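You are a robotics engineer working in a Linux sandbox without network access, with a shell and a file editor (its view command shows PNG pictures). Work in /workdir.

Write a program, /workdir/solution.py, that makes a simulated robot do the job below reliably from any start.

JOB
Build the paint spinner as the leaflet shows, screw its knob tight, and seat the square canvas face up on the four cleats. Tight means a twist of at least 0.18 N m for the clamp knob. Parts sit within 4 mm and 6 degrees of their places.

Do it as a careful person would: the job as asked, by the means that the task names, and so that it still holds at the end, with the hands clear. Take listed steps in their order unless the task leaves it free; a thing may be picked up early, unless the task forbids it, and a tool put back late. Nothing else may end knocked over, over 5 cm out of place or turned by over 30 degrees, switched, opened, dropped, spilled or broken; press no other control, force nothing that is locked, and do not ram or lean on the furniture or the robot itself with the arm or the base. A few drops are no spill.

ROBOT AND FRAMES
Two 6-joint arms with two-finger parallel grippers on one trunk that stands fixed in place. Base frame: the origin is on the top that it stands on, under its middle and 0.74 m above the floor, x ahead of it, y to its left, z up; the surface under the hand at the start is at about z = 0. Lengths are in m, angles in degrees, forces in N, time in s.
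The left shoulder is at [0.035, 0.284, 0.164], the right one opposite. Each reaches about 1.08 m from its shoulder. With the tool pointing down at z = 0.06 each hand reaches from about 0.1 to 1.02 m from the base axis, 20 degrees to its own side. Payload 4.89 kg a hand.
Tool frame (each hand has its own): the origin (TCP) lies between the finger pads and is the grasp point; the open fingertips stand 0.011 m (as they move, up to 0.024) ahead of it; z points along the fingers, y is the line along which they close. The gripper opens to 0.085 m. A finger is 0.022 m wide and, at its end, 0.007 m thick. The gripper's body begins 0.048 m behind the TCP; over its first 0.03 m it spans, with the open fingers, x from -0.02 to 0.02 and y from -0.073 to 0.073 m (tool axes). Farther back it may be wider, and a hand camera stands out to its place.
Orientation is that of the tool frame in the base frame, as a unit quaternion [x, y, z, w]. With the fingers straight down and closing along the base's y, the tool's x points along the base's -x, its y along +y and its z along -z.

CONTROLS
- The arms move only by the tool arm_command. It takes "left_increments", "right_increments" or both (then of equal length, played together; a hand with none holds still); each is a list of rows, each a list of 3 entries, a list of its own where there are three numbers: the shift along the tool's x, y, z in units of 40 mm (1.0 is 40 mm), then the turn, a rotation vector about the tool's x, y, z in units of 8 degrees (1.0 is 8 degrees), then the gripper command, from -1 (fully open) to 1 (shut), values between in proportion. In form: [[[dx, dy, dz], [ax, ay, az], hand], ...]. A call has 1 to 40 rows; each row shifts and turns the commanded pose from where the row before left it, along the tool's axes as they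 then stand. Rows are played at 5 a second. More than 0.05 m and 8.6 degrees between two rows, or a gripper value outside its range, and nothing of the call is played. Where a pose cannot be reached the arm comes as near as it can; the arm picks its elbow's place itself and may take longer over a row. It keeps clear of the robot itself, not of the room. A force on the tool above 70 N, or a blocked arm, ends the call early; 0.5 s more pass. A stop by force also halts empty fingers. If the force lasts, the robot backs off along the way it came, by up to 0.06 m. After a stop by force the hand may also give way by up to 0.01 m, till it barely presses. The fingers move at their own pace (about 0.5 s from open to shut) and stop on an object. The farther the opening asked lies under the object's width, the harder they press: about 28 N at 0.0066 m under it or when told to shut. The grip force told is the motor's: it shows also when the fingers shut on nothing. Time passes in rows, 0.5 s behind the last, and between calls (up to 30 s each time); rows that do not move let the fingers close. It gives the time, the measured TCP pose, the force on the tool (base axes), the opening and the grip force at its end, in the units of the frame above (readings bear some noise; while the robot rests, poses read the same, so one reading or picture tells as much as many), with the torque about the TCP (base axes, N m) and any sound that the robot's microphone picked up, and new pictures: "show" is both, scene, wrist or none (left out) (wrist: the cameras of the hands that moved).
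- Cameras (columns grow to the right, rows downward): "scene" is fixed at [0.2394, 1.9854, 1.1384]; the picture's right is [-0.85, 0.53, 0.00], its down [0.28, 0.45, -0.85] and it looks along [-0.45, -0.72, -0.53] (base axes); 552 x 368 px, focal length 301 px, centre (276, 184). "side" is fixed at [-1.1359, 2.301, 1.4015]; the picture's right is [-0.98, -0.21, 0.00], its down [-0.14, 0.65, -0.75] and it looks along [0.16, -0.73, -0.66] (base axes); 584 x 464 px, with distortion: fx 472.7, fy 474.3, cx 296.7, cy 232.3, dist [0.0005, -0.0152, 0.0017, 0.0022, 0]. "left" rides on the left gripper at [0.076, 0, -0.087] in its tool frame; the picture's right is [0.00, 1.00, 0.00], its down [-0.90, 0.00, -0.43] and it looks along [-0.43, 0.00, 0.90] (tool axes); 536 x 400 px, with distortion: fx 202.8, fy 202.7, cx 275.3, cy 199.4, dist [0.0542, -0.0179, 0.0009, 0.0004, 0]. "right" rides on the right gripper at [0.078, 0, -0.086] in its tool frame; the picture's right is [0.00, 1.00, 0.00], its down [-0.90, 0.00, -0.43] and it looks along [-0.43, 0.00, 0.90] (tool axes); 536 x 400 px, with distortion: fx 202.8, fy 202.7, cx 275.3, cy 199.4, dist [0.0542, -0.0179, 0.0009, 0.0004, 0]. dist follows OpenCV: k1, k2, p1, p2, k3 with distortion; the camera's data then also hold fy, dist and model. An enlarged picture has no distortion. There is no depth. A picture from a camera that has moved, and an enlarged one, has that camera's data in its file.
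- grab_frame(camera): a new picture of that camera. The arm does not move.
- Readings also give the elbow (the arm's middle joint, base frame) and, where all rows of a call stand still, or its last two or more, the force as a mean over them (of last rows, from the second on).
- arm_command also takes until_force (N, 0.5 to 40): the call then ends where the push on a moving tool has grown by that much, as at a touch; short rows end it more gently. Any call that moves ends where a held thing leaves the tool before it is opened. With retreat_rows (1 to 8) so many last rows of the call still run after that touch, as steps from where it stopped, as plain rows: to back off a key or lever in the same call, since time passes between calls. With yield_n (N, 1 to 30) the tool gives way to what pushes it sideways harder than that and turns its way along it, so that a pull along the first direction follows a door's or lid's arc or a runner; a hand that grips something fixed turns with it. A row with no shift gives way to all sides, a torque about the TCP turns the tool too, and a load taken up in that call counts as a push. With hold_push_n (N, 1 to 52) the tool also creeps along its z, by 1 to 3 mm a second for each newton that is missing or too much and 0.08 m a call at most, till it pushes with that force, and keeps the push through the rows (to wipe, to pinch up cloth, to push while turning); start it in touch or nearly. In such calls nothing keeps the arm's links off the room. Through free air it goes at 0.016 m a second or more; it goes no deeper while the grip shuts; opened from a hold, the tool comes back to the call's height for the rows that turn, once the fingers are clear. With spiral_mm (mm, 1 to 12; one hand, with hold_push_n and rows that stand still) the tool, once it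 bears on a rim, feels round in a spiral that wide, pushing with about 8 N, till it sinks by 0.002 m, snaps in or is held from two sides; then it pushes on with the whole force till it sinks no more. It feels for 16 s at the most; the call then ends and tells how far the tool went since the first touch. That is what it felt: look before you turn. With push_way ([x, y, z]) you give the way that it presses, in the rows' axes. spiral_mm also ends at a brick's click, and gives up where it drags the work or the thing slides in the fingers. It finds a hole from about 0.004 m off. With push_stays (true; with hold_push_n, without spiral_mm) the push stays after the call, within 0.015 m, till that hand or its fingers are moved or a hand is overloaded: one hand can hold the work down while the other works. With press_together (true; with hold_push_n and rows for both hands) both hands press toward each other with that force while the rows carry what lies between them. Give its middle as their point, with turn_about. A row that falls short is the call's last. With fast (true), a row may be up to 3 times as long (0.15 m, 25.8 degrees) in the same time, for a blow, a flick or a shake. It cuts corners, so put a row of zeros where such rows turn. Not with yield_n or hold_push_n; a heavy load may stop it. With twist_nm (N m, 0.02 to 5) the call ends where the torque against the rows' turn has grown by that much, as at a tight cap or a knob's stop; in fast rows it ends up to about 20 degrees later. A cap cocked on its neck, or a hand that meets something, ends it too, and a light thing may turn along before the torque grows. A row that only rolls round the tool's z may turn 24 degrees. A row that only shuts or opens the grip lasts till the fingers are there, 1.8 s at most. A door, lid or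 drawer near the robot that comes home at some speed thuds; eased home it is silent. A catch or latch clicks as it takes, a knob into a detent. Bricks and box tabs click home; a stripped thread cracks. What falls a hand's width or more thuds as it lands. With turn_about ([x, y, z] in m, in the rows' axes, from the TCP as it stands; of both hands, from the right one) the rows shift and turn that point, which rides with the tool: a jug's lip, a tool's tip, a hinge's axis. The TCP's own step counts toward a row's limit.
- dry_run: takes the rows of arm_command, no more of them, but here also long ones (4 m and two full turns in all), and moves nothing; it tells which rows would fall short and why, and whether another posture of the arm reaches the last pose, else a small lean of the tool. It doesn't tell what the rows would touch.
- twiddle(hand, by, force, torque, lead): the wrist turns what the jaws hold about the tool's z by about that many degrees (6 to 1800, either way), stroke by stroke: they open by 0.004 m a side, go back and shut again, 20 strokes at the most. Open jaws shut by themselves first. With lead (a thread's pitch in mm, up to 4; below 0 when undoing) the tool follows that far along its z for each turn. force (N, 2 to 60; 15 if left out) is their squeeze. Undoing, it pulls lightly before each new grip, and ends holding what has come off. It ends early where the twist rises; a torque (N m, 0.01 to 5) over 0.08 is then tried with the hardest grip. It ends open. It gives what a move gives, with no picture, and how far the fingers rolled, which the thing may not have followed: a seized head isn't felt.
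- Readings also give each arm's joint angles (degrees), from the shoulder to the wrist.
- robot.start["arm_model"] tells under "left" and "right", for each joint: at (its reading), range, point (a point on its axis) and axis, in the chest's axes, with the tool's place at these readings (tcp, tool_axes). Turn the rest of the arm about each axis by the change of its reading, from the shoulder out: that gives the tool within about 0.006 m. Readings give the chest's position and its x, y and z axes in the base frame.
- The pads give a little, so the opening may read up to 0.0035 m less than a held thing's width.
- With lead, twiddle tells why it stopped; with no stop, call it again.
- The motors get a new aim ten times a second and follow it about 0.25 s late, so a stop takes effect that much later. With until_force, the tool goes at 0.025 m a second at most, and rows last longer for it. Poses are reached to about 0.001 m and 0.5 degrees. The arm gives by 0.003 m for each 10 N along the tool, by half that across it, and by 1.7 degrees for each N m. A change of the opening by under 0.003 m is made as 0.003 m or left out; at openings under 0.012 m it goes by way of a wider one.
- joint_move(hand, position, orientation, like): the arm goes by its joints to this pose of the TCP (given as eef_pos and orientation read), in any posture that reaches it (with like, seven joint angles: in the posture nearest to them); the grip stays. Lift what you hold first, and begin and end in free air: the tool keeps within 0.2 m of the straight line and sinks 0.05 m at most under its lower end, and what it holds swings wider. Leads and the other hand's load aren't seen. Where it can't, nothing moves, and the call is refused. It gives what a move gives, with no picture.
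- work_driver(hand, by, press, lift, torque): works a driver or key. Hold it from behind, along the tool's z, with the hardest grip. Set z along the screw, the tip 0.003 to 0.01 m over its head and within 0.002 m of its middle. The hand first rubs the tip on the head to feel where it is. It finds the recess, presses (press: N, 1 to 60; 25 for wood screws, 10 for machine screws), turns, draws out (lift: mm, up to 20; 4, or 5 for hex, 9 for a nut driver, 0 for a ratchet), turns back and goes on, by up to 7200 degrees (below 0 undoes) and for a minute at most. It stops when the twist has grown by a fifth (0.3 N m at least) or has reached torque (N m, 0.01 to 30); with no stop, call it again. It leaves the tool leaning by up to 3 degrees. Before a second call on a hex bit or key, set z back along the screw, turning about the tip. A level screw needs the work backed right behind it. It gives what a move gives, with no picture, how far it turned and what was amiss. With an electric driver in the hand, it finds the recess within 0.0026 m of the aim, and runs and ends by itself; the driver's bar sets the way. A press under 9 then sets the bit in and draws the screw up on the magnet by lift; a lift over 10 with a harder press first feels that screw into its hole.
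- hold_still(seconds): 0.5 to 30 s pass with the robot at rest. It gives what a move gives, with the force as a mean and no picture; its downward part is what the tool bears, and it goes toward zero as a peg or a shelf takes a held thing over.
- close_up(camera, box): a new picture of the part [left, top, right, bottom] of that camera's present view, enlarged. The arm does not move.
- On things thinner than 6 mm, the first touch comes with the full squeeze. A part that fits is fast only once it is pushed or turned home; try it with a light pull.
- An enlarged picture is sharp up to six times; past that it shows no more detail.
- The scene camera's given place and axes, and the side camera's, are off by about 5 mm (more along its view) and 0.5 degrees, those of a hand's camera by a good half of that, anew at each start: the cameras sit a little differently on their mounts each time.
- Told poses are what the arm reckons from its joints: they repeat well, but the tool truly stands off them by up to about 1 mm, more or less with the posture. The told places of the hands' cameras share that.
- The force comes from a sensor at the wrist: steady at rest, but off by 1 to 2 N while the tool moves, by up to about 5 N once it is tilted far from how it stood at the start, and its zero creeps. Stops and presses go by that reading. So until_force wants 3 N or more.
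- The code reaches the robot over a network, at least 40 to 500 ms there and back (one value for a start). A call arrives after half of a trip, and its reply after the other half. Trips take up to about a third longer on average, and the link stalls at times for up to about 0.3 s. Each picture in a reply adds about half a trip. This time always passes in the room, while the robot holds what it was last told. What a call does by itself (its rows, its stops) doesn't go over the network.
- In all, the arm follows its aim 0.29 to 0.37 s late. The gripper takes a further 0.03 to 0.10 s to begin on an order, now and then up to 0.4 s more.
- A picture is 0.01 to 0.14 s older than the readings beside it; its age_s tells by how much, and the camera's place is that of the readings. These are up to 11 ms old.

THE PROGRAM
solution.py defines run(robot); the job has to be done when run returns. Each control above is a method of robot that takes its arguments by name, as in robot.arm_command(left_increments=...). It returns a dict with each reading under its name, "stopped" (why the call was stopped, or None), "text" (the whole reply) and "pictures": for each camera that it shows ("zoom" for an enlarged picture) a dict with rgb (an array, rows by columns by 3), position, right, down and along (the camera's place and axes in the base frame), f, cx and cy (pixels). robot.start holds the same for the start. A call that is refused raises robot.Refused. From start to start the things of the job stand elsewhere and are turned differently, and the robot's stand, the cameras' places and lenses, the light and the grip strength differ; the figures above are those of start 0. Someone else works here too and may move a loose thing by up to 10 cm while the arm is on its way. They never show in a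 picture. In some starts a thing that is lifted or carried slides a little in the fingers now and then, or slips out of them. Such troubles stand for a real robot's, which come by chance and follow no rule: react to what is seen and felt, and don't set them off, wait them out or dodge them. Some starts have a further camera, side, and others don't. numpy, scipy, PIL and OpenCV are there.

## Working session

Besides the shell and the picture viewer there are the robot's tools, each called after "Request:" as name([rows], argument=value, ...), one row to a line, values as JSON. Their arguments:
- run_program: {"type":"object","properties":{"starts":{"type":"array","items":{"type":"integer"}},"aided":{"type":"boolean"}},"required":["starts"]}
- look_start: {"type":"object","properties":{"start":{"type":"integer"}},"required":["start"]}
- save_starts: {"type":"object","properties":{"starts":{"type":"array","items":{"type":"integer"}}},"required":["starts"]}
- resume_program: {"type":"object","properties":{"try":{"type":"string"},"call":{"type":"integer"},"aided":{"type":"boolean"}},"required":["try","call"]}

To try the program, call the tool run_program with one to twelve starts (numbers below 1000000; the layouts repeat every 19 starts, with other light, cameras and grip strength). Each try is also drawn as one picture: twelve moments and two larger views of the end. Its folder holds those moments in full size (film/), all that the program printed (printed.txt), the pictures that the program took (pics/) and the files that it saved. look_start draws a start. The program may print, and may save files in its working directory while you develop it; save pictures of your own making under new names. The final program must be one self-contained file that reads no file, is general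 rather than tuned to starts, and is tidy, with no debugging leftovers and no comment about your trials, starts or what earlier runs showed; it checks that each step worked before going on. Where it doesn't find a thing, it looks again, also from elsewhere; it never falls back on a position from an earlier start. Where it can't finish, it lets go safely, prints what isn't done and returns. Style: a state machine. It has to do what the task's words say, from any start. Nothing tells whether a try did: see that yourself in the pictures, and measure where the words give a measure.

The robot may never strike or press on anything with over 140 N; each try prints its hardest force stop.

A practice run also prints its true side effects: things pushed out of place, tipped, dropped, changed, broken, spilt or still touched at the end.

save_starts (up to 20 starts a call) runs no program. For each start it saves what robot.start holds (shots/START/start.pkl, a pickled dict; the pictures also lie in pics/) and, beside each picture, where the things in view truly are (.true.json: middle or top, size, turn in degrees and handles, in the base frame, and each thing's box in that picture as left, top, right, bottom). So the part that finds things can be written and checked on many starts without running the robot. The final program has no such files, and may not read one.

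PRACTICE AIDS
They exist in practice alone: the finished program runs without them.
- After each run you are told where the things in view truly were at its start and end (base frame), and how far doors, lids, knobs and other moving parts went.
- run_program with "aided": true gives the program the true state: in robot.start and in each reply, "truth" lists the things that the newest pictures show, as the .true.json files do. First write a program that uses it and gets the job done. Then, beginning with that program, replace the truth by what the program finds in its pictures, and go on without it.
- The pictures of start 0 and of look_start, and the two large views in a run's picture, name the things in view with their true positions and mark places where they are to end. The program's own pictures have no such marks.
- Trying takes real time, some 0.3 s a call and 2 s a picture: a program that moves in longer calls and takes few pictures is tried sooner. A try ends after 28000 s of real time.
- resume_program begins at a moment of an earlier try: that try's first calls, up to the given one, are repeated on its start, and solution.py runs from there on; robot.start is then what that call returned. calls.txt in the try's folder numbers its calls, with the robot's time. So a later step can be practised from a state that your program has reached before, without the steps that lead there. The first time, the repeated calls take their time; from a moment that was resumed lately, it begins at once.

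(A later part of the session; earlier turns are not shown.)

```bash
cd /workdir && cp keep/final_v3.py solution.py && ls runs/092_start114 && grep -v "feel" runs/092_start114/log.txt | head -150 | cut -c1-220
```

```text
calls.txt
events.pkl
film
film.png
log.txt
pics
printed.txt
solution.py
start.pkl
views.pkl
START bearing #0 t0 cpu0
CALIBRATE bearing #2 t4 cpu0
    calibrate v13 sh 0.99  foot [404.7 -48.4  37. ] t0 y0 
    calibrate v19 sh 0.99  foot [404.5 -49.   36.9] t0 y0 
SURVEY bearing #47 t84 cpu4
     [('bearing', ([301, 146, 14], 0)), ('hub', ([240, 301, 39], 0)), ('lower arm', ([485, 208, 15], 0)), ('upper arm', ([406, 231, 15], 0)), ('washer', ([246, -215, 19], 0)), ('knob', ([77, -93, 8], 0)), ('cleat', ([382
PLAN bearing #47 t84 cpu17
    plan left  cost 0.0+0.0 lean 0/0 w 31 [ 27.   0. 142. 143.  90.  -9.] [ 40.  23. 107. 130.  90.   3.]
APPROACH bearing #47 t84 cpu17
    inspect v20 sh 0.86 True bearing [301.3 145.5  14. ] t0 y2 
GRASP bearing #51 t111 cpu17
  #53 arm_com left {'until_force': 5} [0.3021, 0.1456, 0.0347] F [-0.2, 0.1, 0.3] w 0.0493  
  #55 arm_com left {'until_force': 12} [0.3017, 0.1453, 0.0713] F [0.5, 0.1, 0.3] w 0.0 stopped in row 8 (left hand): the held thing left the tool; the commanded pose is now the measured one 
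TROUBLE grasp the bearing slipped out of the fingers
RECOVER bearing #55 t119 cpu17
  #56 hold_st right {'seconds': 1.0} [0.3633, -0.4149, 0.5244] F [0.2, 0.0, -0.3] w 0.0853  
AUDIT bearing #56 t121 cpu17
    locate v21 sh 0.73  foot [404.8 -48.7  36.9] t0 y0 
    is_seated v22 sh 0.46 True bearing [402.  -51.7  39.3] t0 y-0 
PLAN hub #59 t125 cpu17
    plan left  cost 1.8+0.5 lean 9/9 w 58 [  3. -25. 154. 121.  95. -32.] [ 38.  24. 100. 115.  85.  30.]
APPROACH hub #59 t125 cpu18
    inspect v23 sh 0.70 True hub [239.5 300.7  38.7] t0 y38 
GRASP hub #63 t135 cpu18
  #65 arm_com left {'until_force': 5} [0.2417, 0.2998, 0.0482] F [-0.1, -0.2, -0.1] w 0.0763  
  #67 arm_com left {'until_force': 12} [0.2416, 0.2994, 0.118] F [0.4, -0.6, -0.8] w 0.058  
CARRY hub #67 t148 cpu18
    gauge v24 sh 0.76  hub [240.2 300.9 107.4] t0 y38 d [-0.4  0.9  0.7] r [-0.1 -0.3  0.1] w 58.0
INSERT hub #69 t152 cpu18
    locate v25 sh 0.46  foot [401.9 -48.   36.9] t0 y155 
    gauge v26 sh 0.76  hub [405.3 -48.8 143.1] t1 y65 d [ 0.1  0.7 -0.1] r [-0.1  0.7  0. ] w 58.0
  #75 arm_com left {'until_force': 9, 'yield_n': 1.5} [0.4058, -0.0496, 0.0839] F [0.6, -0.1, -0.3] w 0.058  
CHECK hub #77 t164 cpu19
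    locate v27 sh 0.90  foot [404.1 -48.3  36.9] t0 y155 
    is_seated v28 sh 0.74 True hub [404.  -48.6  69.2] t0 y155 
PLAN lower arm #79 t164 cpu19
    plan left  cost 0.1+0.0 lean 0/0 w 22 [ 15.  16. 123. 139.  90. -81.] [ 39.  24.  98. 122.  90.  14.]
APPROACH lower arm #79 t164 cpu19
    inspect v29 sh 0.61 True lower arm [484.7 207.3  15.2] t0 y84 
GRASP lower arm #82 t172 cpu19
  #85 arm_com left {'until_force': 5} [0.4804, 0.1638, 0.0356] F [0.1, -0.2, 0.6] w 0.0403  
  #87 arm_com left {'until_force': 12} [0.4804, 0.1644, 0.0759] F [0.7, -0.2, -0.3] w 0.022  
CARRY lower arm #87 t183 cpu20
    gauge v30 sh 0.71  lower arm [484.8 207.6  56. ] t0 y84 d [ 0.4  0.1 -0.4] r [ 0.   0.4 -0.3] w 22.0
INSERT lower arm #89 t188 cpu20
    locate v31 sh 0.62  hub [403.8 -49.5  72.7] t0 y155 
    gauge v32 sh 0.62  lower arm [405.  -48.  150.9] t0 y155 d [-0.5  0.8 -1.2] r [ 0.1  0.5 -0. ] w 22.0
  #96 arm_com left {'until_force': 9, 'yield_n': 1.5} [0.4427, -0.0687, 0.1008] F [1.1, 0.3, -0.3] w 0.022  
CHECK lower arm #98 t202 cpu20
    locate v33 sh 0.66  hub [403.8 -48.7  72.7] t0 y155 
    is_seated v34 sh 0.71 True lower arm [403.7 -48.9  81.5] t0 y155 
PLAN upper arm #100 t202 cpu20
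    plan left  cost 0.1+0.1 lean 0/0 w 22 [ 15.   7. 135. 142.  90. -75.] [ 44.  22. 101. 123.  90. -71.]
APPROACH upper arm #100 t202 cpu20
    inspect v36 sh 0.79 False upper arm [374.2 170.9  15. ] t0 y90 
TROUBLE approach the upper arm is not where it was
RECOVER upper arm #105 t212 cpu21
PLAN upper arm #105 t212 cpu21
    plan left  cost 0.1+0.1 lean 0/0 w 22 [ 25.   9. 133. 141.  90. -66.] [ 44.  22. 101. 123.  90. -71.]
APPROACH upper arm #105 t212 cpu21
    inspect v37 sh 0.66 True upper arm [374.1 167.9  15.1] t0 y90 
GRASP upper arm #108 t216 cpu21
  #110 arm_com left {'until_force': 5} [0.3739, 0.1251, 0.0352] F [0.4, 0.0, 0.6] w 0.0403  
  #112 arm_com left {'until_force': 12} [0.374, 0.1249, 0.0759] F [0.6, 0.1, -0.2] w 0.022  
CARRY upper arm #112 t225 cpu21
    gauge v38 sh 0.74  upper arm [374.4 168.1  55.5] t0 y90 d [0.4 0.2 0.2] r [ 0.  -0.2 -0.2] w 22.0
INSERT upper arm #114 t229 cpu21
    locate v39 sh 0.48  hub [404.8 -49.1  72.7] t0 y155 
    gauge v40 sh 0.63  upper arm [403.3 -48.  151.4] t0 y65 d [ 1.1 -0.4 -0.2] r [ 0.  -0.1  0. ] w 22.0
  #120 arm_com left {'until_force': 9, 'yield_n': 1.5} [0.3855, -0.0891, 0.1014] F [0.6, 0.1, -0.3] w 0.022  
CHECK upper arm #122 t242 cpu21
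    locate v41 sh 0.53  hub [404.4 -48.8  72.7] t0 y155 
    is_seated v42 sh 0.65 True upper arm [404.6 -49.1  80.6] t1 y-116 
PLAN washer #124 t242 cpu22
    plan left  cost 0.8+0.0 lean 0/0 w 31 [ 62.  34.  94. 127.  90.  -2.] [ 40.  19. 104. 123.  90. -19.]
APPROACH washer #124 t242 cpu22
    inspect v43 sh 0.85 True washer [ 245.4 -214.3   19. ] t0 y0 
GRASP washer #128 t252 cpu22
  #130 arm_com left {'until_force': 5} [0.245, -0.2146, 0.0386] F [1.0, -0.3, 0.4] w 0.0497  
  #132 arm_com left {'until_force': 12} [0.2449, -0.2143, 0.0743] F [0.5, -0.1, -0.1] w 0.0288  
CARRY washer #132 t260 cpu22
    gauge v44 sh 0.94  washer [ 245.2 -214.3   54.7] t0 y0 d [-0.2 -0.1  0. ] r [-0.   0.2  0. ] w 28.8
INSERT washer #134 t264 cpu22
    locate v45 sh 0.61  hub [404.3 -48.4  72.7] t0 y155 
    gauge v46 sh 0.88  washer [404.5 -49.  161.3] t0 y4 d [-0.4  0.2  0.3] r [0.  0.1 0. ] w 28.8
  #140 arm_com left {'until_force': 9, 'yield_n': 1.5} [0.4036, -0.0485, 0.1122] F [0.5, 0.2, 0.5] w 0.0284  
CHECK washer #142 t276 cpu23
    locate v47 sh 0.59  hub [404.3 -48.5  72.7] t0 y155 
    is_seated v48 sh 0.79 True washer [404.3 -48.5  86.2] t1 y155 
PLAN knob #144 t276 cpu23
    plan right  cost 1.4+0.0 lean 0/0 w 35 [ 63.  -4. 148. 145.  90. -84.] [ 32.   8. 115. 124.  90.  30.]
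APPROACH knob #144 t276 cpu23
    inspect v49 sh 0.86 True knob [ 76.4 -92.5   8. ] t0 y0 
GRASP knob #148 t290 cpu23
  #152 arm_com right {'until_force': 5} [0.0756, -0.093, 0.0245] F [0.6, -0.1, 0.0] w 0.0533  
  #154 arm_com right {'until_force': 12} [0.0758, -0.093, 0.0676] F [0.4, -0.1, -0.3] w 0.0346  
CARRY knob #154 t301 cpu23
    gauge v50 sh 0.88  knob [ 76.3 -92.7  51.1] t1 y0 d [-0.1  0.3 -0.2] r [-0.4  0.7  0. ] w 34.6
INSERT knob #156 t307 cpu23
    locate v51 sh 0.64  hub [403.4 -50.2  72.7] t0 y155 
    gauge v52 sh 0.85  knob [404.6 -48.4 175.3] t0 y-130 d [-0.6  0.1  0.4] r [-0.4 -0.1  0. ] w 34.6
  #162 arm_com right {'until_force': 9, 'yield_n': 1.5} [0.4029, -0.0492, 0.1198] F [-1.4, 1.7, 2.9] w 0.0338  
CHECK knob #164 t319 cpu24
    locate v53 sh 0.69  hub [403.9 -50.4  72.7] t0 y155 
    is_seated v54 sh 0.79 True knob [403.9 -50.  104.9] t1 y155 
TIGHTEN knob #166 t319 cpu24
    locate v55 sh 0.60  hub [404.3 -48.8  72.7] t0 y155 
  #174 arm_com right {'until_force': 4} [0.2926, 0.0042, 0.0938] F [-0.1, -1.2, -0.8] w 0.0446  
  #178 twiddle left {'hand': 'left', 'by': 1800.0, 'lead': 1.25, 'torque': 0.3} [0.4044, -0.0487, 0.1198] F [0.4, 0.6, 0.2] w 0.0482  ['fingers rolled: 1050.0', 'strokes: 7']
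  #179 twiddle left {'hand': 'left', 'by': 1699.2000000000007, 'lead': 1.25, 'torque': 0.3} [0.4039, -0.0494, 0.1177] F [0.9, 0.9, 0.3] w 0.0482  ['fingers rolled: 900.0', 'strokes: 6']
  #180 twiddle left {'hand': 'left', 'by': 1094.3999999999994, 'lead': 1.25, 'torque': 0.3} [0.4033, -0.05, 0.117] F [0.8, 1.0, 0.3] w 0.0482 the twist at the wrist rose to the torque asked for ['fingers rolled: 230.0', 
    locate v56 sh 0.51  hub [403.6 -48.6  72.7] t0 y153 
    is_seated v57 sh 0.78 True knob [403.9 -48.9  96.6] t0 y153 
PLAN cleat #186 t521 cpu26
    plan right  cost 0.4+0.0 lean 0/0 w 27 [-26. -11. 147. 136.  90.   5.] [ 39.   6. 117. 123.  90. -23.]
APPROACH cleat #186 t521 cpu27
    inspect v58 sh 0.85 True cleat [ 381.4 -429.2   33. ] t0 y-0 
GRASP cleat #190 t535 cpu27
  #192 arm_com right {'until_force': 5} [0.3816, -0.4292, 0.0591] F [0.4, -0.7, 0.3] w 0.0446  
  #194 arm_com right {'until_force': 12} [0.3811, -0.4288, 0.1106] F [0.7, -0.4, -0.3] w 0.0266  
CARRY cleat #194 t545 cpu27
    gauge v59 sh 0.87  cleat [ 381.2 -429.4   83.8] t1 y-0 d [-0.7 -0.4  0.5] r [ 0.1  0.4 -0. ] w 26.6
INSERT cleat #196 t550 cpu27
    locate v60 sh 0.72  hub [402.6 -50.1  72.7] t0 y154 
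    gauge v61 sh 0.88  cleat [341.5 -18.1 132.6] t0 y93 d [ 0.7 -0.3  0.2] r [ 0.  -0.1 -0. ] w 26.6
    hole v62 sh 0.80 [342.3 -20.2  78.4] moved [ 1.5 -0.8] out [-0.9   0.44]
CHECK cleat #215 t582 cpu28
    locate v63 sh 0.70  hub [402.7 -50.   72.7] t0 y154 
    is_seated v64 sh 0.85 True cleat [341.8 -20.   96.3] t0 y154 
PLAN cleat #217 t582 cpu28
    plan left  cost 2.0+1.0 lean 19/19 w 27 [ 61.  45.  75. 133. 105.  49.] [ 36.   9. 122. 151.  95.  14.]
APPROACH cleat #217 t582 cpu29
    inspect v65 sh 0.84 True cleat [ 387.9 -305.7   33. ] t0 y0 
GRASP cleat #221 t597 cpu30
  #223 arm_com left {'until_force': 5} [0.3843, -0.3051, 0.0585] F [1.2, 1.4, 2.0] w 0.0457  
  #225 arm_com left {'until_force': 12} [0.3845, -0.3048, 0.1099] F [1.3, 1.0, 1.3] w 0.0263  
CARRY cleat #225 t607 cpu30
    gauge v66 sh 0.84  cleat [ 388.4 -305.    83.7] t1 y0 d [-0.2  0.5  0.6] r [ 0.6  0.4 -0.2] w 26.3
INSERT cleat #227 t613 cpu30
    locate v67 sh 0.57  hub [403.9 -46.9  72.7] t0 y154 
    gauge v68 sh 0.82  cleat [433.5  12.5 134.8] t0 y-11 d [0.  0.2 0.4] r [-0.3 -0.1  0.1] w 26.3
    hole v69 sh 0.84 [433.8  13.4  78.4] moved [-0.4 -1.6] out [0.44 0.9 ]
CHECK cleat #248 t647 cpu30
    locate v70 sh 0.66  hub [403.9 -47.2  72.7] t0 y155 
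    is_seated v71 sh 0.77 True cleat [433.8  14.8  96.9] t1 y65 
PLAN cleat #250 t647 cpu31
    plan right  cost 1.4+0.5 lean 9/10 w 27 [  8.  15. 118. 124.  85.  32.] [ 29.  16. 104. 112.  97. -41.]
APPROACH cleat #250 t647 cpu31
    inspect v72 sh 0.88 True cleat [ 491. -198.   33.] t0 y0 
GRASP cleat #254 t659 cpu32
```

```bash
cd /workdir && cat src/h_pilot.py
```

```text
# --------------------------------------------------------------------------------- moving and looking

class Pilot:
    """Brings the arms from place to place without touching anything."""

    def __init__(self, scene):
        self.scene = scene

    def choose_parks(self, arms):
        space = Space([self.scene.room, self.scene.mast, self.scene.leaflets])
        for arm in arms:
            self.scene.parks[arm] = [park for park in (Posture(arm, q) for q in PARKS)
                                     if park.is_clear(space) and space.gap(park.hand[:, :3], park.hand[:, 3]) > 0.02]

    def follow(self, routes):
        """Moves along the routes in turn; tells whether there were any."""
        def is_singular(step):
            return any(abs(posture.q[4]) < 10 for posture in step)

        for route in routes or ():
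            for singular, steps in itertools.groupby(zip(route, route[1:]), is_singular):
                befores, afters = zip(*steps)
                self.pass_through(befores[:1] + (afters[-1:] if singular else afters), singular)
        return bool(routes)

    def pass_through(self, postures, by_joints):
        """Where the robot balks, the arm backs off the way it came, and later routes keep away from there."""
        arm = postures[0].arm
        try:
            if by_joints:
                arm.swing_to(postures[-1].tool, postures[-1].q)
            else:
                arm.glide(*[posture.tool for posture in postures[1:]], step=0.045)
        except Balked:
            here = Posture(arm, arm.joints)
            passed = max(int(np.argmin([here.steps_to(posture) for posture in postures])) - 1, 0)
            self.scene.balks.append((postures[passed + 1], Posture.of(arm.other)))
            arm.glide(*[posture.tool for posture in postures[passed::-1][:3]])
            raise

    def routes(self, start, waiting, goal, then=(), make_room=True):
        """The route on which the other arm makes room and the route to the goal, or None."""
        router, other_router = Router(self.scene, goal.arm), Router(self.scene, goal.arm.other)
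        parks = (park for park in [waiting] + self.scene.parks.get(goal.arm.other, []) * make_room
                 if all(router.has_room(posture, park) for posture in (goal, *then))
                 and (park is waiting or other_router.has_room(park, start)))
        for park in itertools.islice(parks, 5):
            way = router.route(start, goal, park)
            aside = way and ([park] if park is waiting else other_router.route(waiting, park, start))
            if aside:
                return [aside, way]
        return None

    def go(self, goal, then=(), make_room=True):
        """Moves an arm to a posture, with room for those in `then`; tells whether there was a way."""
        return self.follow(self.routes(Posture.of(goal.arm), Posture.of(goal.arm.other), goal, then, make_room))

    def routes_for_both(self, *goals):
        """The routes on which both arms get to their postures, in whichever order there is a way, or None."""
        for earlier, later in itertools.permutations(goals):
            routes = self.routes(Posture.of(earlier.arm), Posture.of(later.arm), earlier)
            more = routes and self.routes(routes[0][-1], earlier, later, make_room=False)
            if more:
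                return routes + more
        return None

    def park(self, arm):
        return any(self.go(park, make_room=False) for park in self.scene.parks.get(arm, []))

    def make_way(self, arm, spheres, margin=0.0):
        """Takes this arm and its load away from these spheres; tells whether they are clear of them."""
        def gap(posture):
            return sphere_gap(np.vstack([posture.spheres, router.load_spheres(posture)]), spheres) - margin

        router, here, other = Router(self.scene, arm), Posture.of(arm), Posture.of(arm.other)
        if gap(here) > 0:
            return True
        nearby = [here.shifted(0.2 * heading(azimuth) + 0.03 * UP) for azimuth in range(0, 360, 30) if arm.load]
        places = [place for place in nearby if place and min(router.slacks(place, other)) > 0]
        places += sorted(self.scene.parks[arm], key=gap, reverse=True)[:6]
        return any(self.go(place, make_room=False) for place in places if gap(place) > 0)

    def take_post(self, post):
        """Goes to where an empty hand has a free view of the spinner; tells whether it got there."""
        return not post.arm.load and self.go(post) and self.make_way(post.arm.other, post.sight(self.scene.top, 0.08))

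    def travel(self, goal, *then):
        if not (self.go(goal, then) or self.park(goal.arm) and self.go(goal, then)):
            raise Trouble(f"there is no free way for the {goal.arm.name} arm")

    def visit(self, arm, tool):
        """Goes to a place to look from, if there is room for it."""
        posture = Router(self.scene, arm).viewpoint(tool)
        return bool(posture) and self.go(posture)


LOOKOUTS = ((0.47, 0.33, -12), (0.34, 0.33, -30), (0.27, 0.08, -25), (0.45, 0.08, -12))     # x, y, pitch
FURTHER_LOOKOUTS = ((0.52, 0.2, 5), (0.5, 0.5, 0), (0.36, 0.52, -15), (0.25, 0.2, -15), (0.52, -0.03, 5))
SPINDLE_VIEWS = ((0, (70, 0, 200)), (-100, (50, 70, 170)), (-100, (10, 0, 120)),    # yaw, the tip in the tool frame
                 (0, (20, 0, 60)), (100, (10, 0, 120)), (100, (50, -70, 170)))
CLEAT_PATCH = np.array([(9, y, z) for y in (-4, 0, 4) for z in (13.5, 15.5, 17.5)]) * MM      # low on its body


def is_borne_out(shape, value, least):
    """Whether a fit is good enough; less is asked of the hub, as the spacing of its lugs may differ."""
    return value > least * (0.78 if shape is HUB else 1)


class Lookout:
    """Keeps the scene up to date with the hand cameras."""

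    def __init__(self, rig, scene, pilot):
        self.arms, self.scene, self.pilot = rig.arms, scene, pilot

    @staticmethod
    def overhead(arm):
        return pose((0.42, 0.38 * arm.model.side, 0.36), tool_down())

    def sweep(self, lookouts, height=0.34):
        """Wide views of the table from these places, and from their mirror images."""
        views = []
        for arm in self.arms:
            if not arm.load:
                arm.jaws(FULL_OPENING)
            for x, y, pitch in lookouts:
                if self.pilot.visit(arm, pose((x, y * arm.model.side, height), tool_down(0, pitch))):
                    views.append(arm.camera.look_wide())
            self.pilot.visit(arm, self.overhead(arm))
        return views

    def calibrate(self, arm):
        """Finds how the camera truly sits, by looking at the spindle's tip from several sides."""
        foot, camera, seen = self.scene.foot, arm.camera, []
        tip = apply(foot.pose, SPINDLE_TIP.middle)
        for yaw, offset in SPINDLE_VIEWS:
            rotation = tool_down(yaw - 45 * arm.model.side)
            if self.pilot.visit(arm, pose(tip - rotation @ offset * MM, rotation)):
                view = camera.look_at(tip, 0.015)
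                guess = search(view, SPINDLE_TIP, search(view, FOOT, [foot.pose], 0.018), 0.004)[0]
                fit = Fit([view], SPINDLE_TIP, guess, (0.003, 0.003, 0.003, 0, 0, 0))
                if fit.share > 0.25:
                    seen.append((view, view.project(apply(fit.pose, SPINDLE_TIP.middle))))
        height = apply(self.scene.resting(FOOT, np.eye(3), foot.middle), SPINDLE_TIP.middle)[2]

        def misses(x):
            camera.correction = pose(x[3:6], turn(x[6:]))
            errors = [(view.project(x[:3]) - pixel) * view.pixel_size(x[:3]) / (0.12 * MM) for view, pixel in seen]
            return np.r_[np.ravel(errors), x[3:6] / (3 * MM), x[6:] / 0.25, (x[2] - height) / (0.3 * MM)]

        best = least_squares(misses, np.r_[tip, np.zeros(6)], x_scale=[MM] * 6 + [0.1] * 3).x
        if np.abs(misses(best)).max() > 6 or len(seen) < 4:
            camera.correction, foot.pose = np.eye(4), None
            raise Trouble(f"the {arm.name} camera's views of the spindle disagree")
        self.scene.place_spinner(pose(best[:3] - SPINDLE_TIP.middle))

    def inspect(self, arm, part):
        """Takes a close look at a loose part; where it is not found there, a wide one from higher up."""
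        scene, before = self.scene, part.pose
        perched = part.corners[:, 2].min() > 0.03
        if perched or part.shape is CANVAS and angle_between(before[:3, 1], UP) > 2.5:
            return self.inspect_stray(part, [arm])
        view = arm.camera.look_at(part.corners, 0.012)
        value, place = scene.examine(view, part.shape, part.middle, yaw_of(before), 0.01, scene.known(part))
        if is_borne_out(part.shape, value, 0.5 if tilt_of(before) < 45 else LIKELY):
            part.pose = most_like(part.shape, place, before)
            return True
        self.pilot.visit(arm, shifted(arm.aim, 0.18 * UP))
        scene.find([arm.camera.look_wide()], [part])
        return False

    def inspect_stray(self, part, arms):
        """Measures with these hands' cameras how a fallen or perched part lies; tells whether it showed."""
        views = [arm.camera.look_at(part.corners, 0.012) for arm in arms]
        screens = self.scene.known(part) + [view.fingers for view in views]
        fit = Fit(views, part.shape, part.pose, (0.003, 0.003, 0.002, 2, 2, 2), screens, reach=4 * MM)
        place = right_way_round(views, CANVAS, fit.pose, screens) if part.shape is CANVAS else fit.pose
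        part.pose = place if fit.share > 0.45 else None
        return part.pose is not None

    def inspect_standing_canvas(self):
        """Looks at the canvas from the side, as from above its face can't be told from its back."""
        canvas = self.scene.canvas
        for post in Planner(self.scene, None).viewpoints(canvas.middle, OVERLOOKS):
            if abs(unit(post.eye - canvas.middle) @ canvas.pose[:3, 2]) > 0.5 and self.pilot.go(post):
                self.inspect_stray(canvas, [post.arm])
                return

    @staticmethod
    def gauge(arm, watcher):
        """Measures how the held part lies between the fingers, with the camera of the watching hand."""
        part, tool, own = arm.load, arm.tool, watcher is arm
        near = part.corners.clip(tool[:3, 3] - 0.09, tool[:3, 3] + 0.09) if own else part.corners
        screens = [fingers_at(tool, arm.width), Thing(WRIST, tool)] * (not own)
        pads = tool @ pose((0, 0, 0.015))
        slid = [pads @ pose(slide * MM * UP, turn((0, angle, 0))) @ inverse(pads) @ part.pose
                for slide in (0, 7, 14, 21) for angle in range(-32, 33, 4)]
        best = view = None
        for margin, reach, guesses in ((0.006, 0, [part.pose]), (0, 0.008, [part.pose]), (0.025, 0.02, slid)):
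            view = watcher.camera.look_at(near, margin + 0.009 * (not own)) if margin else view
            for guess in search(view, part.shape, guesses, reach, screens, keep=3, level=not own) if reach else guesses:
                fit = Fit([view], part.shape, guess, (0.002, 0.001, 0.002, 1, 3, 1), screens, axes=tool[:3, :3])
                best = fit if best is None or fit.share > best.share + 0.05 else best
            if reach and best.share > 0.55:
                break
        if not is_borne_out(part.shape, best.share, 0.35):
            raise Trouble(f"the {part.name} does not lie in the fingers as it should")
        part.pose = best.pose if own else right_way_round([view], part.shape, best.pose, screens)
        arm.grip = inverse(tool) @ part.pose

    def peek(self, arm, group, radius):
        """A view of the spinner's middle, from a little aside if the hand or its load would hide the group."""
        def shown(tool):
            eye = apply(tool, arm.camera.mount[:3, 3])
            outline = group.outline(apply(inverse(spinner), eye))[0]
            outline = apply(spinner, outline[np.hypot(*outline.T[:2]) < radius + MM])
            screens = fingers_at(tool, arm.width), Thing(arm.load.shape, tool @ arm.grip)
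            return 1 - np.any([screen.hides(outline, eye) for screen in screens], axis=0).mean()

        spinner, here = self.scene.spinner, arm.aim
        ring = apply(spinner, [radius * heading(azimuth) + (group.middle[2] + z) * UP
                               for azimuth in range(0, 360, 45) for z in (-0.005, 0.025)])
        if arm.load and shown(here) < 0.33:
            asides = [shifted(here, 0.07 * heading(azimuth)) for azimuth in range(0, 360, 45)]
            if any(self.pilot.visit(arm, aside) for aside in sorted(asides, key=shown)[:3:-1]):
                view = arm.camera.look_at(ring, 0.003)
                arm.glide(here)
                return view
        return arm.camera.look_at(ring, 0.003)

    def locate(self, arm, *screens):
        """Measures where the spinner stands and how it is turned; it is trouble if it has moved far."""
        scene = self.scene
        parts = [part for part in scene.seats if part not in (scene.foot, scene.bearing)] or list(scene.seats)
        group = Group([Thing(part.shape, scene.seats[part]) for part in parts])
        view = self.peek(arm, group, 0.12 if scene.covered else 0.03 if arm.load and scene.lower not in parts else 0.08)
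        screens = scene.known(arm.load, *parts) + view.load + list(screens)

        def fit_within(reach, yaws):
            guesses = [scene.spinner @ upright((0, 0, 0), yaw) for yaw in (yaws if scene.hub in parts else [0])]
            guess = search(view, group, guesses, reach, screens)[0]
            return Fit([view], group, guess, (0.003, 0.003, 0, 0, 0, 3 * (scene.hub in parts)), screens)

        near = far = fit_within(0.006, range(-6, 7, 2))
        if near.share < 0.45:
            far = fit_within(0.03, range(0, 360, 3))
        scene.lost = max(near.share, far.share) < 0.3
        if scene.lost:
            raise Trouble("the spinner is not where it was")
        if far.share > near.share + 0.1:
            scene.place_spinner(far.pose)
            raise Trouble("the spinner has moved or turned")
        scene.place_spinner(near.pose)

    def overlook(self, posts):
        """Gives the arm that has taken the first of these posts that can be taken."""
        for post in posts:
            if self.pilot.take_post(post):
                return post.arm
        raise Trouble("no hand finds a place from which to overlook the spinner")

    def missing_cleats(self):
        """The cleats that were built in but do not show in low views under the canvas."""
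        scene, missing = self.scene, []
        unseen = [cleat for cleat in scene.cleats if cleat in scene.seats]
        for post in Planner(scene, None).viewpoints(scene.top, UNDERLOOKS):
            patches = {cleat: apply(upright(cleat.pose[:3, 3], azimuth_of(post.eye - cleat.middle)), CLEAT_PATCH)
                       for cleat in unseen}
            shown = [cleat for cleat in unseen if not any(thing.hides(patches[cleat], post.eye, 1.5 * MM).any()
                                                          for thing in scene.known(cleat) + [scene.mast])]
            if shown and self.pilot.take_post(post):
                for cleat in shown:
                    view = post.arm.camera.look_at(patches[cleat], 0.03)
                    unseen.remove(cleat)
                    if sample(view.mask("red"), view.project(patches[cleat])[None]).mean() < 0.3:
                        missing.append(cleat)
        return missing

    def find_hole(self, arm, goal):
        """The goal of a cleat, moved to just where its hole shows; the hand steps aside if the cleat hides it."""
        place, here, screens = upright(np.r_[goal[:2, 3], self.scene.lower.pose[2, 3]]), arm.aim, [arm.load]
        for aside in (0, 0.025, -0.025):
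            if not aside or self.pilot.visit(arm, shifted(here, aside * heading(azimuth_of(here[:3, 0])))):
                view = arm.camera.look_at(apply(place, HOLE.middle), 0.012)
                guess = search(view, HOLE, [place], 0.004, screens)[0]
                fit = Fit([view], HOLE, guess, (0.002, 0.002, 0, 0, 0, 0), screens)
                if fit.share > 0.4:
                    return shifted(goal, fit.pose[:3, 3] - place[:3, 3])
        return goal

    def is_seated(self, arm, part, seat):
        """Whether the part shows down on its seat; its pose becomes the one at which it shows, or None."""
        shape, screens = part.shape, self.scene.known(part)
        guess = place = self.scene.spinner @ seat
        view = arm.camera.look_at(apply(place, shape.corners.clip(-0.08, 0.08)), 0.012)
        play = 0.002 if shape is CANVAS else 0.0005
        if shape is CANVAS:
            guess = search(view, shape, [place @ upright((0, 0, 0), yaw) for yaw in range(-45, 45)], 0.02, screens)[0]
        guesses = [shifted(guess, rise * MM * UP) for rise in (0, *range(-9 if shape is KNOB else 3, 30, 3))]
        guesses.append(search(view, shape, [guess], 0.004, screens)[0])
        fits = [Fit([view], shape, guess, (play, play, 0.002, 1, 1, 2), screens) for guess in guesses]
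        fit = max(fits, key=lambda fit: fit.share + 0.08 * (fit is fits[0]) - 0.08 * (fit is fits[-1]))
        shown = is_borne_out(shape, fit.share, 0.45)
        part.pose = fit.pose if shown and shape is not CANVAS else None
        miss = apply(fit.pose, shape.middle) - apply(place, shape.middle)
        return shown and norm(miss[:2]) < 0.005 and miss[2] < 0.0045 and tilt_of(fit.pose) < 5
```

```bash
cd /workdir && grep -n "" runs/092_start114/log.txt | sed -n '/CHECK cleat #248/,/SURVEY/p' | cut -c1-200 | head -120
```

```text
169:CHECK cleat #248 t647 cpu30
170:    locate v70 sh 0.66  hub [403.9 -47.2  72.7] t0 y155 
171:    is_seated v71 sh 0.77 True cleat [433.8  14.8  96.9] t1 y65 
172:PLAN cleat #250 t647 cpu31
173:    plan right  cost 1.4+0.5 lean 9/10 w 27 [  8.  15. 118. 124.  85.  32.] [ 29.  16. 104. 112.  97. -41.]
174:APPROACH cleat #250 t647 cpu31
175:    inspect v72 sh 0.88 True cleat [ 491. -198.   33.] t0 y0 
176:GRASP cleat #254 t659 cpu32
177:  #258 arm_com right {'until_force': 5} [0.4938, -0.1993, 0.0587] F [0.5, -0.3, 0.5] w 0.0454  
178:  #260 arm_com right {'until_force': 12} [0.4931, -0.1996, 0.11] F [-0.2, -0.5, -0.1] w 0.0263  
179:CARRY cleat #260 t673 cpu32
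180:    gauge v73 sh 0.90  cleat [ 490.7 -198.5   83.2] t1 y0 d [ 0.3 -0.3  1.1] r [-0.2  0.3 -0. ] w 26.3
181:INSERT cleat #262 t678 cpu32
182:    locate v74 sh 0.59  hub [405.  -50.2  72.7] t0 y155 
183:    gauge v75 sh 0.89  cleat [467.5 -77.4 130.6] t0 y95 d [ 0.2 -0.9  3.4] r [-0.1 -0.2 -0. ] w 26.3
184:    hole v76 sh 0.67 [467.6 -78.9  78.4] moved [-0.2  0. ] out [ 0.91 -0.42]
185:      feel [468.3 -75.7 144. ] [ 0.   -0.52  0.06]
186:      feel [468.4 -75.6 143.1] [-0.07 -0.54  0.19]
187:      feel [468.5 -75.9 142.2] [-0.23 -0.5  -0.01]
188:      feel [468.6 -75.9 141.1] [ 0.02 -0.63  0.11]
189:      feel [468.5 -75.7 139.8] [-0.05 -0.58 -0.01]
190:      feel [468.4 -75.9 138.7] [-0.03 -0.15  0.16]
191:      feel [468.3 -75.7 137.7] [ 0.03 -0.31  0.32]
192:      feel [468.4 -75.8 136.7] [-0.09 -0.25  0.21]
193:      feel [468.4 -75.8 135.6] [-0.2  -0.27  0.07]
194:      feel [468.2 -75.9 134.5] [ 0.09 -0.43  0.13]
195:      feel [468.3 -75.8 133.5] [-0.06 -0.56  0.14]
196:      feel [468.6 -75.8 132.3] [ 0.02 -0.82  0.18]
197:  #280 arm_com right {} [0.4686, -0.0757, 0.1323] F [0.2, -0.5, 0.0] w 0.0364  ['heard: thud']
198:  #281 arm_com right {} [0.4682, -0.0758, 0.203] F [0.0, -0.4, 0.1] w 0.0364  ['heard: thud, thud, thud']
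199:CHECK cleat #281 t708 cpu32
200:    locate v77 sh 0.48  hub [405.2 -50.2  72.7] t0 y147 
201:    is_seated v78 sh 0.10 False cleat None 
202:TROUBLE check the cleat does not sit in its place
203:RECOVER cleat #283 t708 cpu32
204:AUDIT cleat #283 t708 cpu32
205:    locate v79 sh 0.53  hub [403.7 -50.1  72.7] t0 y147 
206:    is_seated v80 sh 0.04 False cleat None 
207:    is_seated v81 sh 0.13 False cleat None 
208:    is_seated v82 sh 0.16 False cleat None 
209:    is_seated v83 sh 0.22 False cleat None 
210:    is_seated v84 sh 0.15 False cleat None 
211:    is_seated v85 sh 0.18 False cleat None 
212:    is_seated v86 sh 0.07 False cleat None 
213:    is_seated v87 sh 0.09 False cleat None 
214:PLAN cleat #295 t722 cpu34
215:    plan right  cost 3.8+5.8 lean 15/75 w 27 [-41. -18. 151. 118.  87. -95.] [ 46.  54.  56.  36. 102.  -3.]
216:APPROACH cleat #295 t722 cpu34
217:    inspect v88 sh 0.78 True cleat [ 302.3 -416.4   20.4] t80 y-126 
218:GRASP cleat #299 t735 cpu35
219:  #303 arm_com right {'until_force': 5} [0.2985, -0.4299, 0.0419] F [0.6, -0.4, 0.6] w 0.0454  
220:  #305 arm_com right {'until_force': 12} [0.3072, -0.4405, 0.0905] F [0.5, -0.6, 0.4] w 0.0266  
221:CARRY cleat #305 t748 cpu35
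222:    gauge v89 sh 0.83  cleat [ 311.2 -426.8   68.6] t80 y-126 d [-0.2 -0.2  0.3] r [ 0.2 -0.4  0.6] w 26.6
223:INSERT cleat #307 t754 cpu35
224:    locate v90 sh 0.70  hub [404.5 -46.4  72.7] t0 y147 
225:    gauge v91 sh 0.88  cleat [346.9 -11.8 137. ] t0 y-108 d [ 0.3  0.1 -0.4] r [-0.   0.  -0.1] w 26.6
226:    hole v92 sh 0.81 [347.8 -10.9  78.4] moved [ 0.9 -2.4] out [-0.84  0.55]
227:      feel [356.9   6.4 130.5] [-2.83 -1.29  0.15]
228:      feel [356.8   6.4 129.7] [-2.88 -1.28 -0.17]
229:      feel [356.8   6.3 128.6] [-2.8  -1.49 -0.12]
230:      feel [356.9   6.4 127.6] [-2.66 -1.33 -0.04]
231:      feel [356.7   6.4 126.5] [-2.76 -1.23  0.25]
232:      feel [356.5   6.5 125.2] [-3.02 -1.14  0.22]
233:      feel [356.6   6.5 124.6] [-2.99 -1.26  0.22]
234:      feel [356.8   6.5 123.3] [-3.01 -1.28  0.11]
235:      feel [356.7   6.3 122.7] [-2.99 -1.47  0.07]
236:      feel [356.9   6.5 121.4] [-2.93 -1.27  0.32]
237:      feel [356.8   6.4 120.5] [-2.69 -1.25  0.28]
238:      feel [356.8   6.3 119.6] [-2.77 -1.42 -0.08]
239:  #328 arm_com right {} [0.3567, 0.0062, 0.1893] F [-2.7, -1.6, -0.3] w 0.0364  ['heard: thud, thud, thud, thud']
240:CHECK cleat #328 t788 cpu35
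241:    locate v93 sh 0.51  hub [405.1 -45.3  72.7] t0 y143 
242:    is_seated v94 sh 0.09 False cleat None 
243:TROUBLE check the cleat does not sit in its place
244:RECOVER cleat #330 t788 cpu35
245:AUDIT cleat #330 t788 cpu35
246:    locate v95 sh 0.68  hub [403.5 -49.6  72.7] t0 y144 
247:    is_seated v96 sh 0.04 False cleat None 
248:    is_seated v97 sh 0.13 False cleat None 
249:    is_seated v98 sh 0.15 False cleat None 
250:    is_seated v99 sh 0.21 False cleat None 
251:SURVEY cleat #336 t793 cpu36
```

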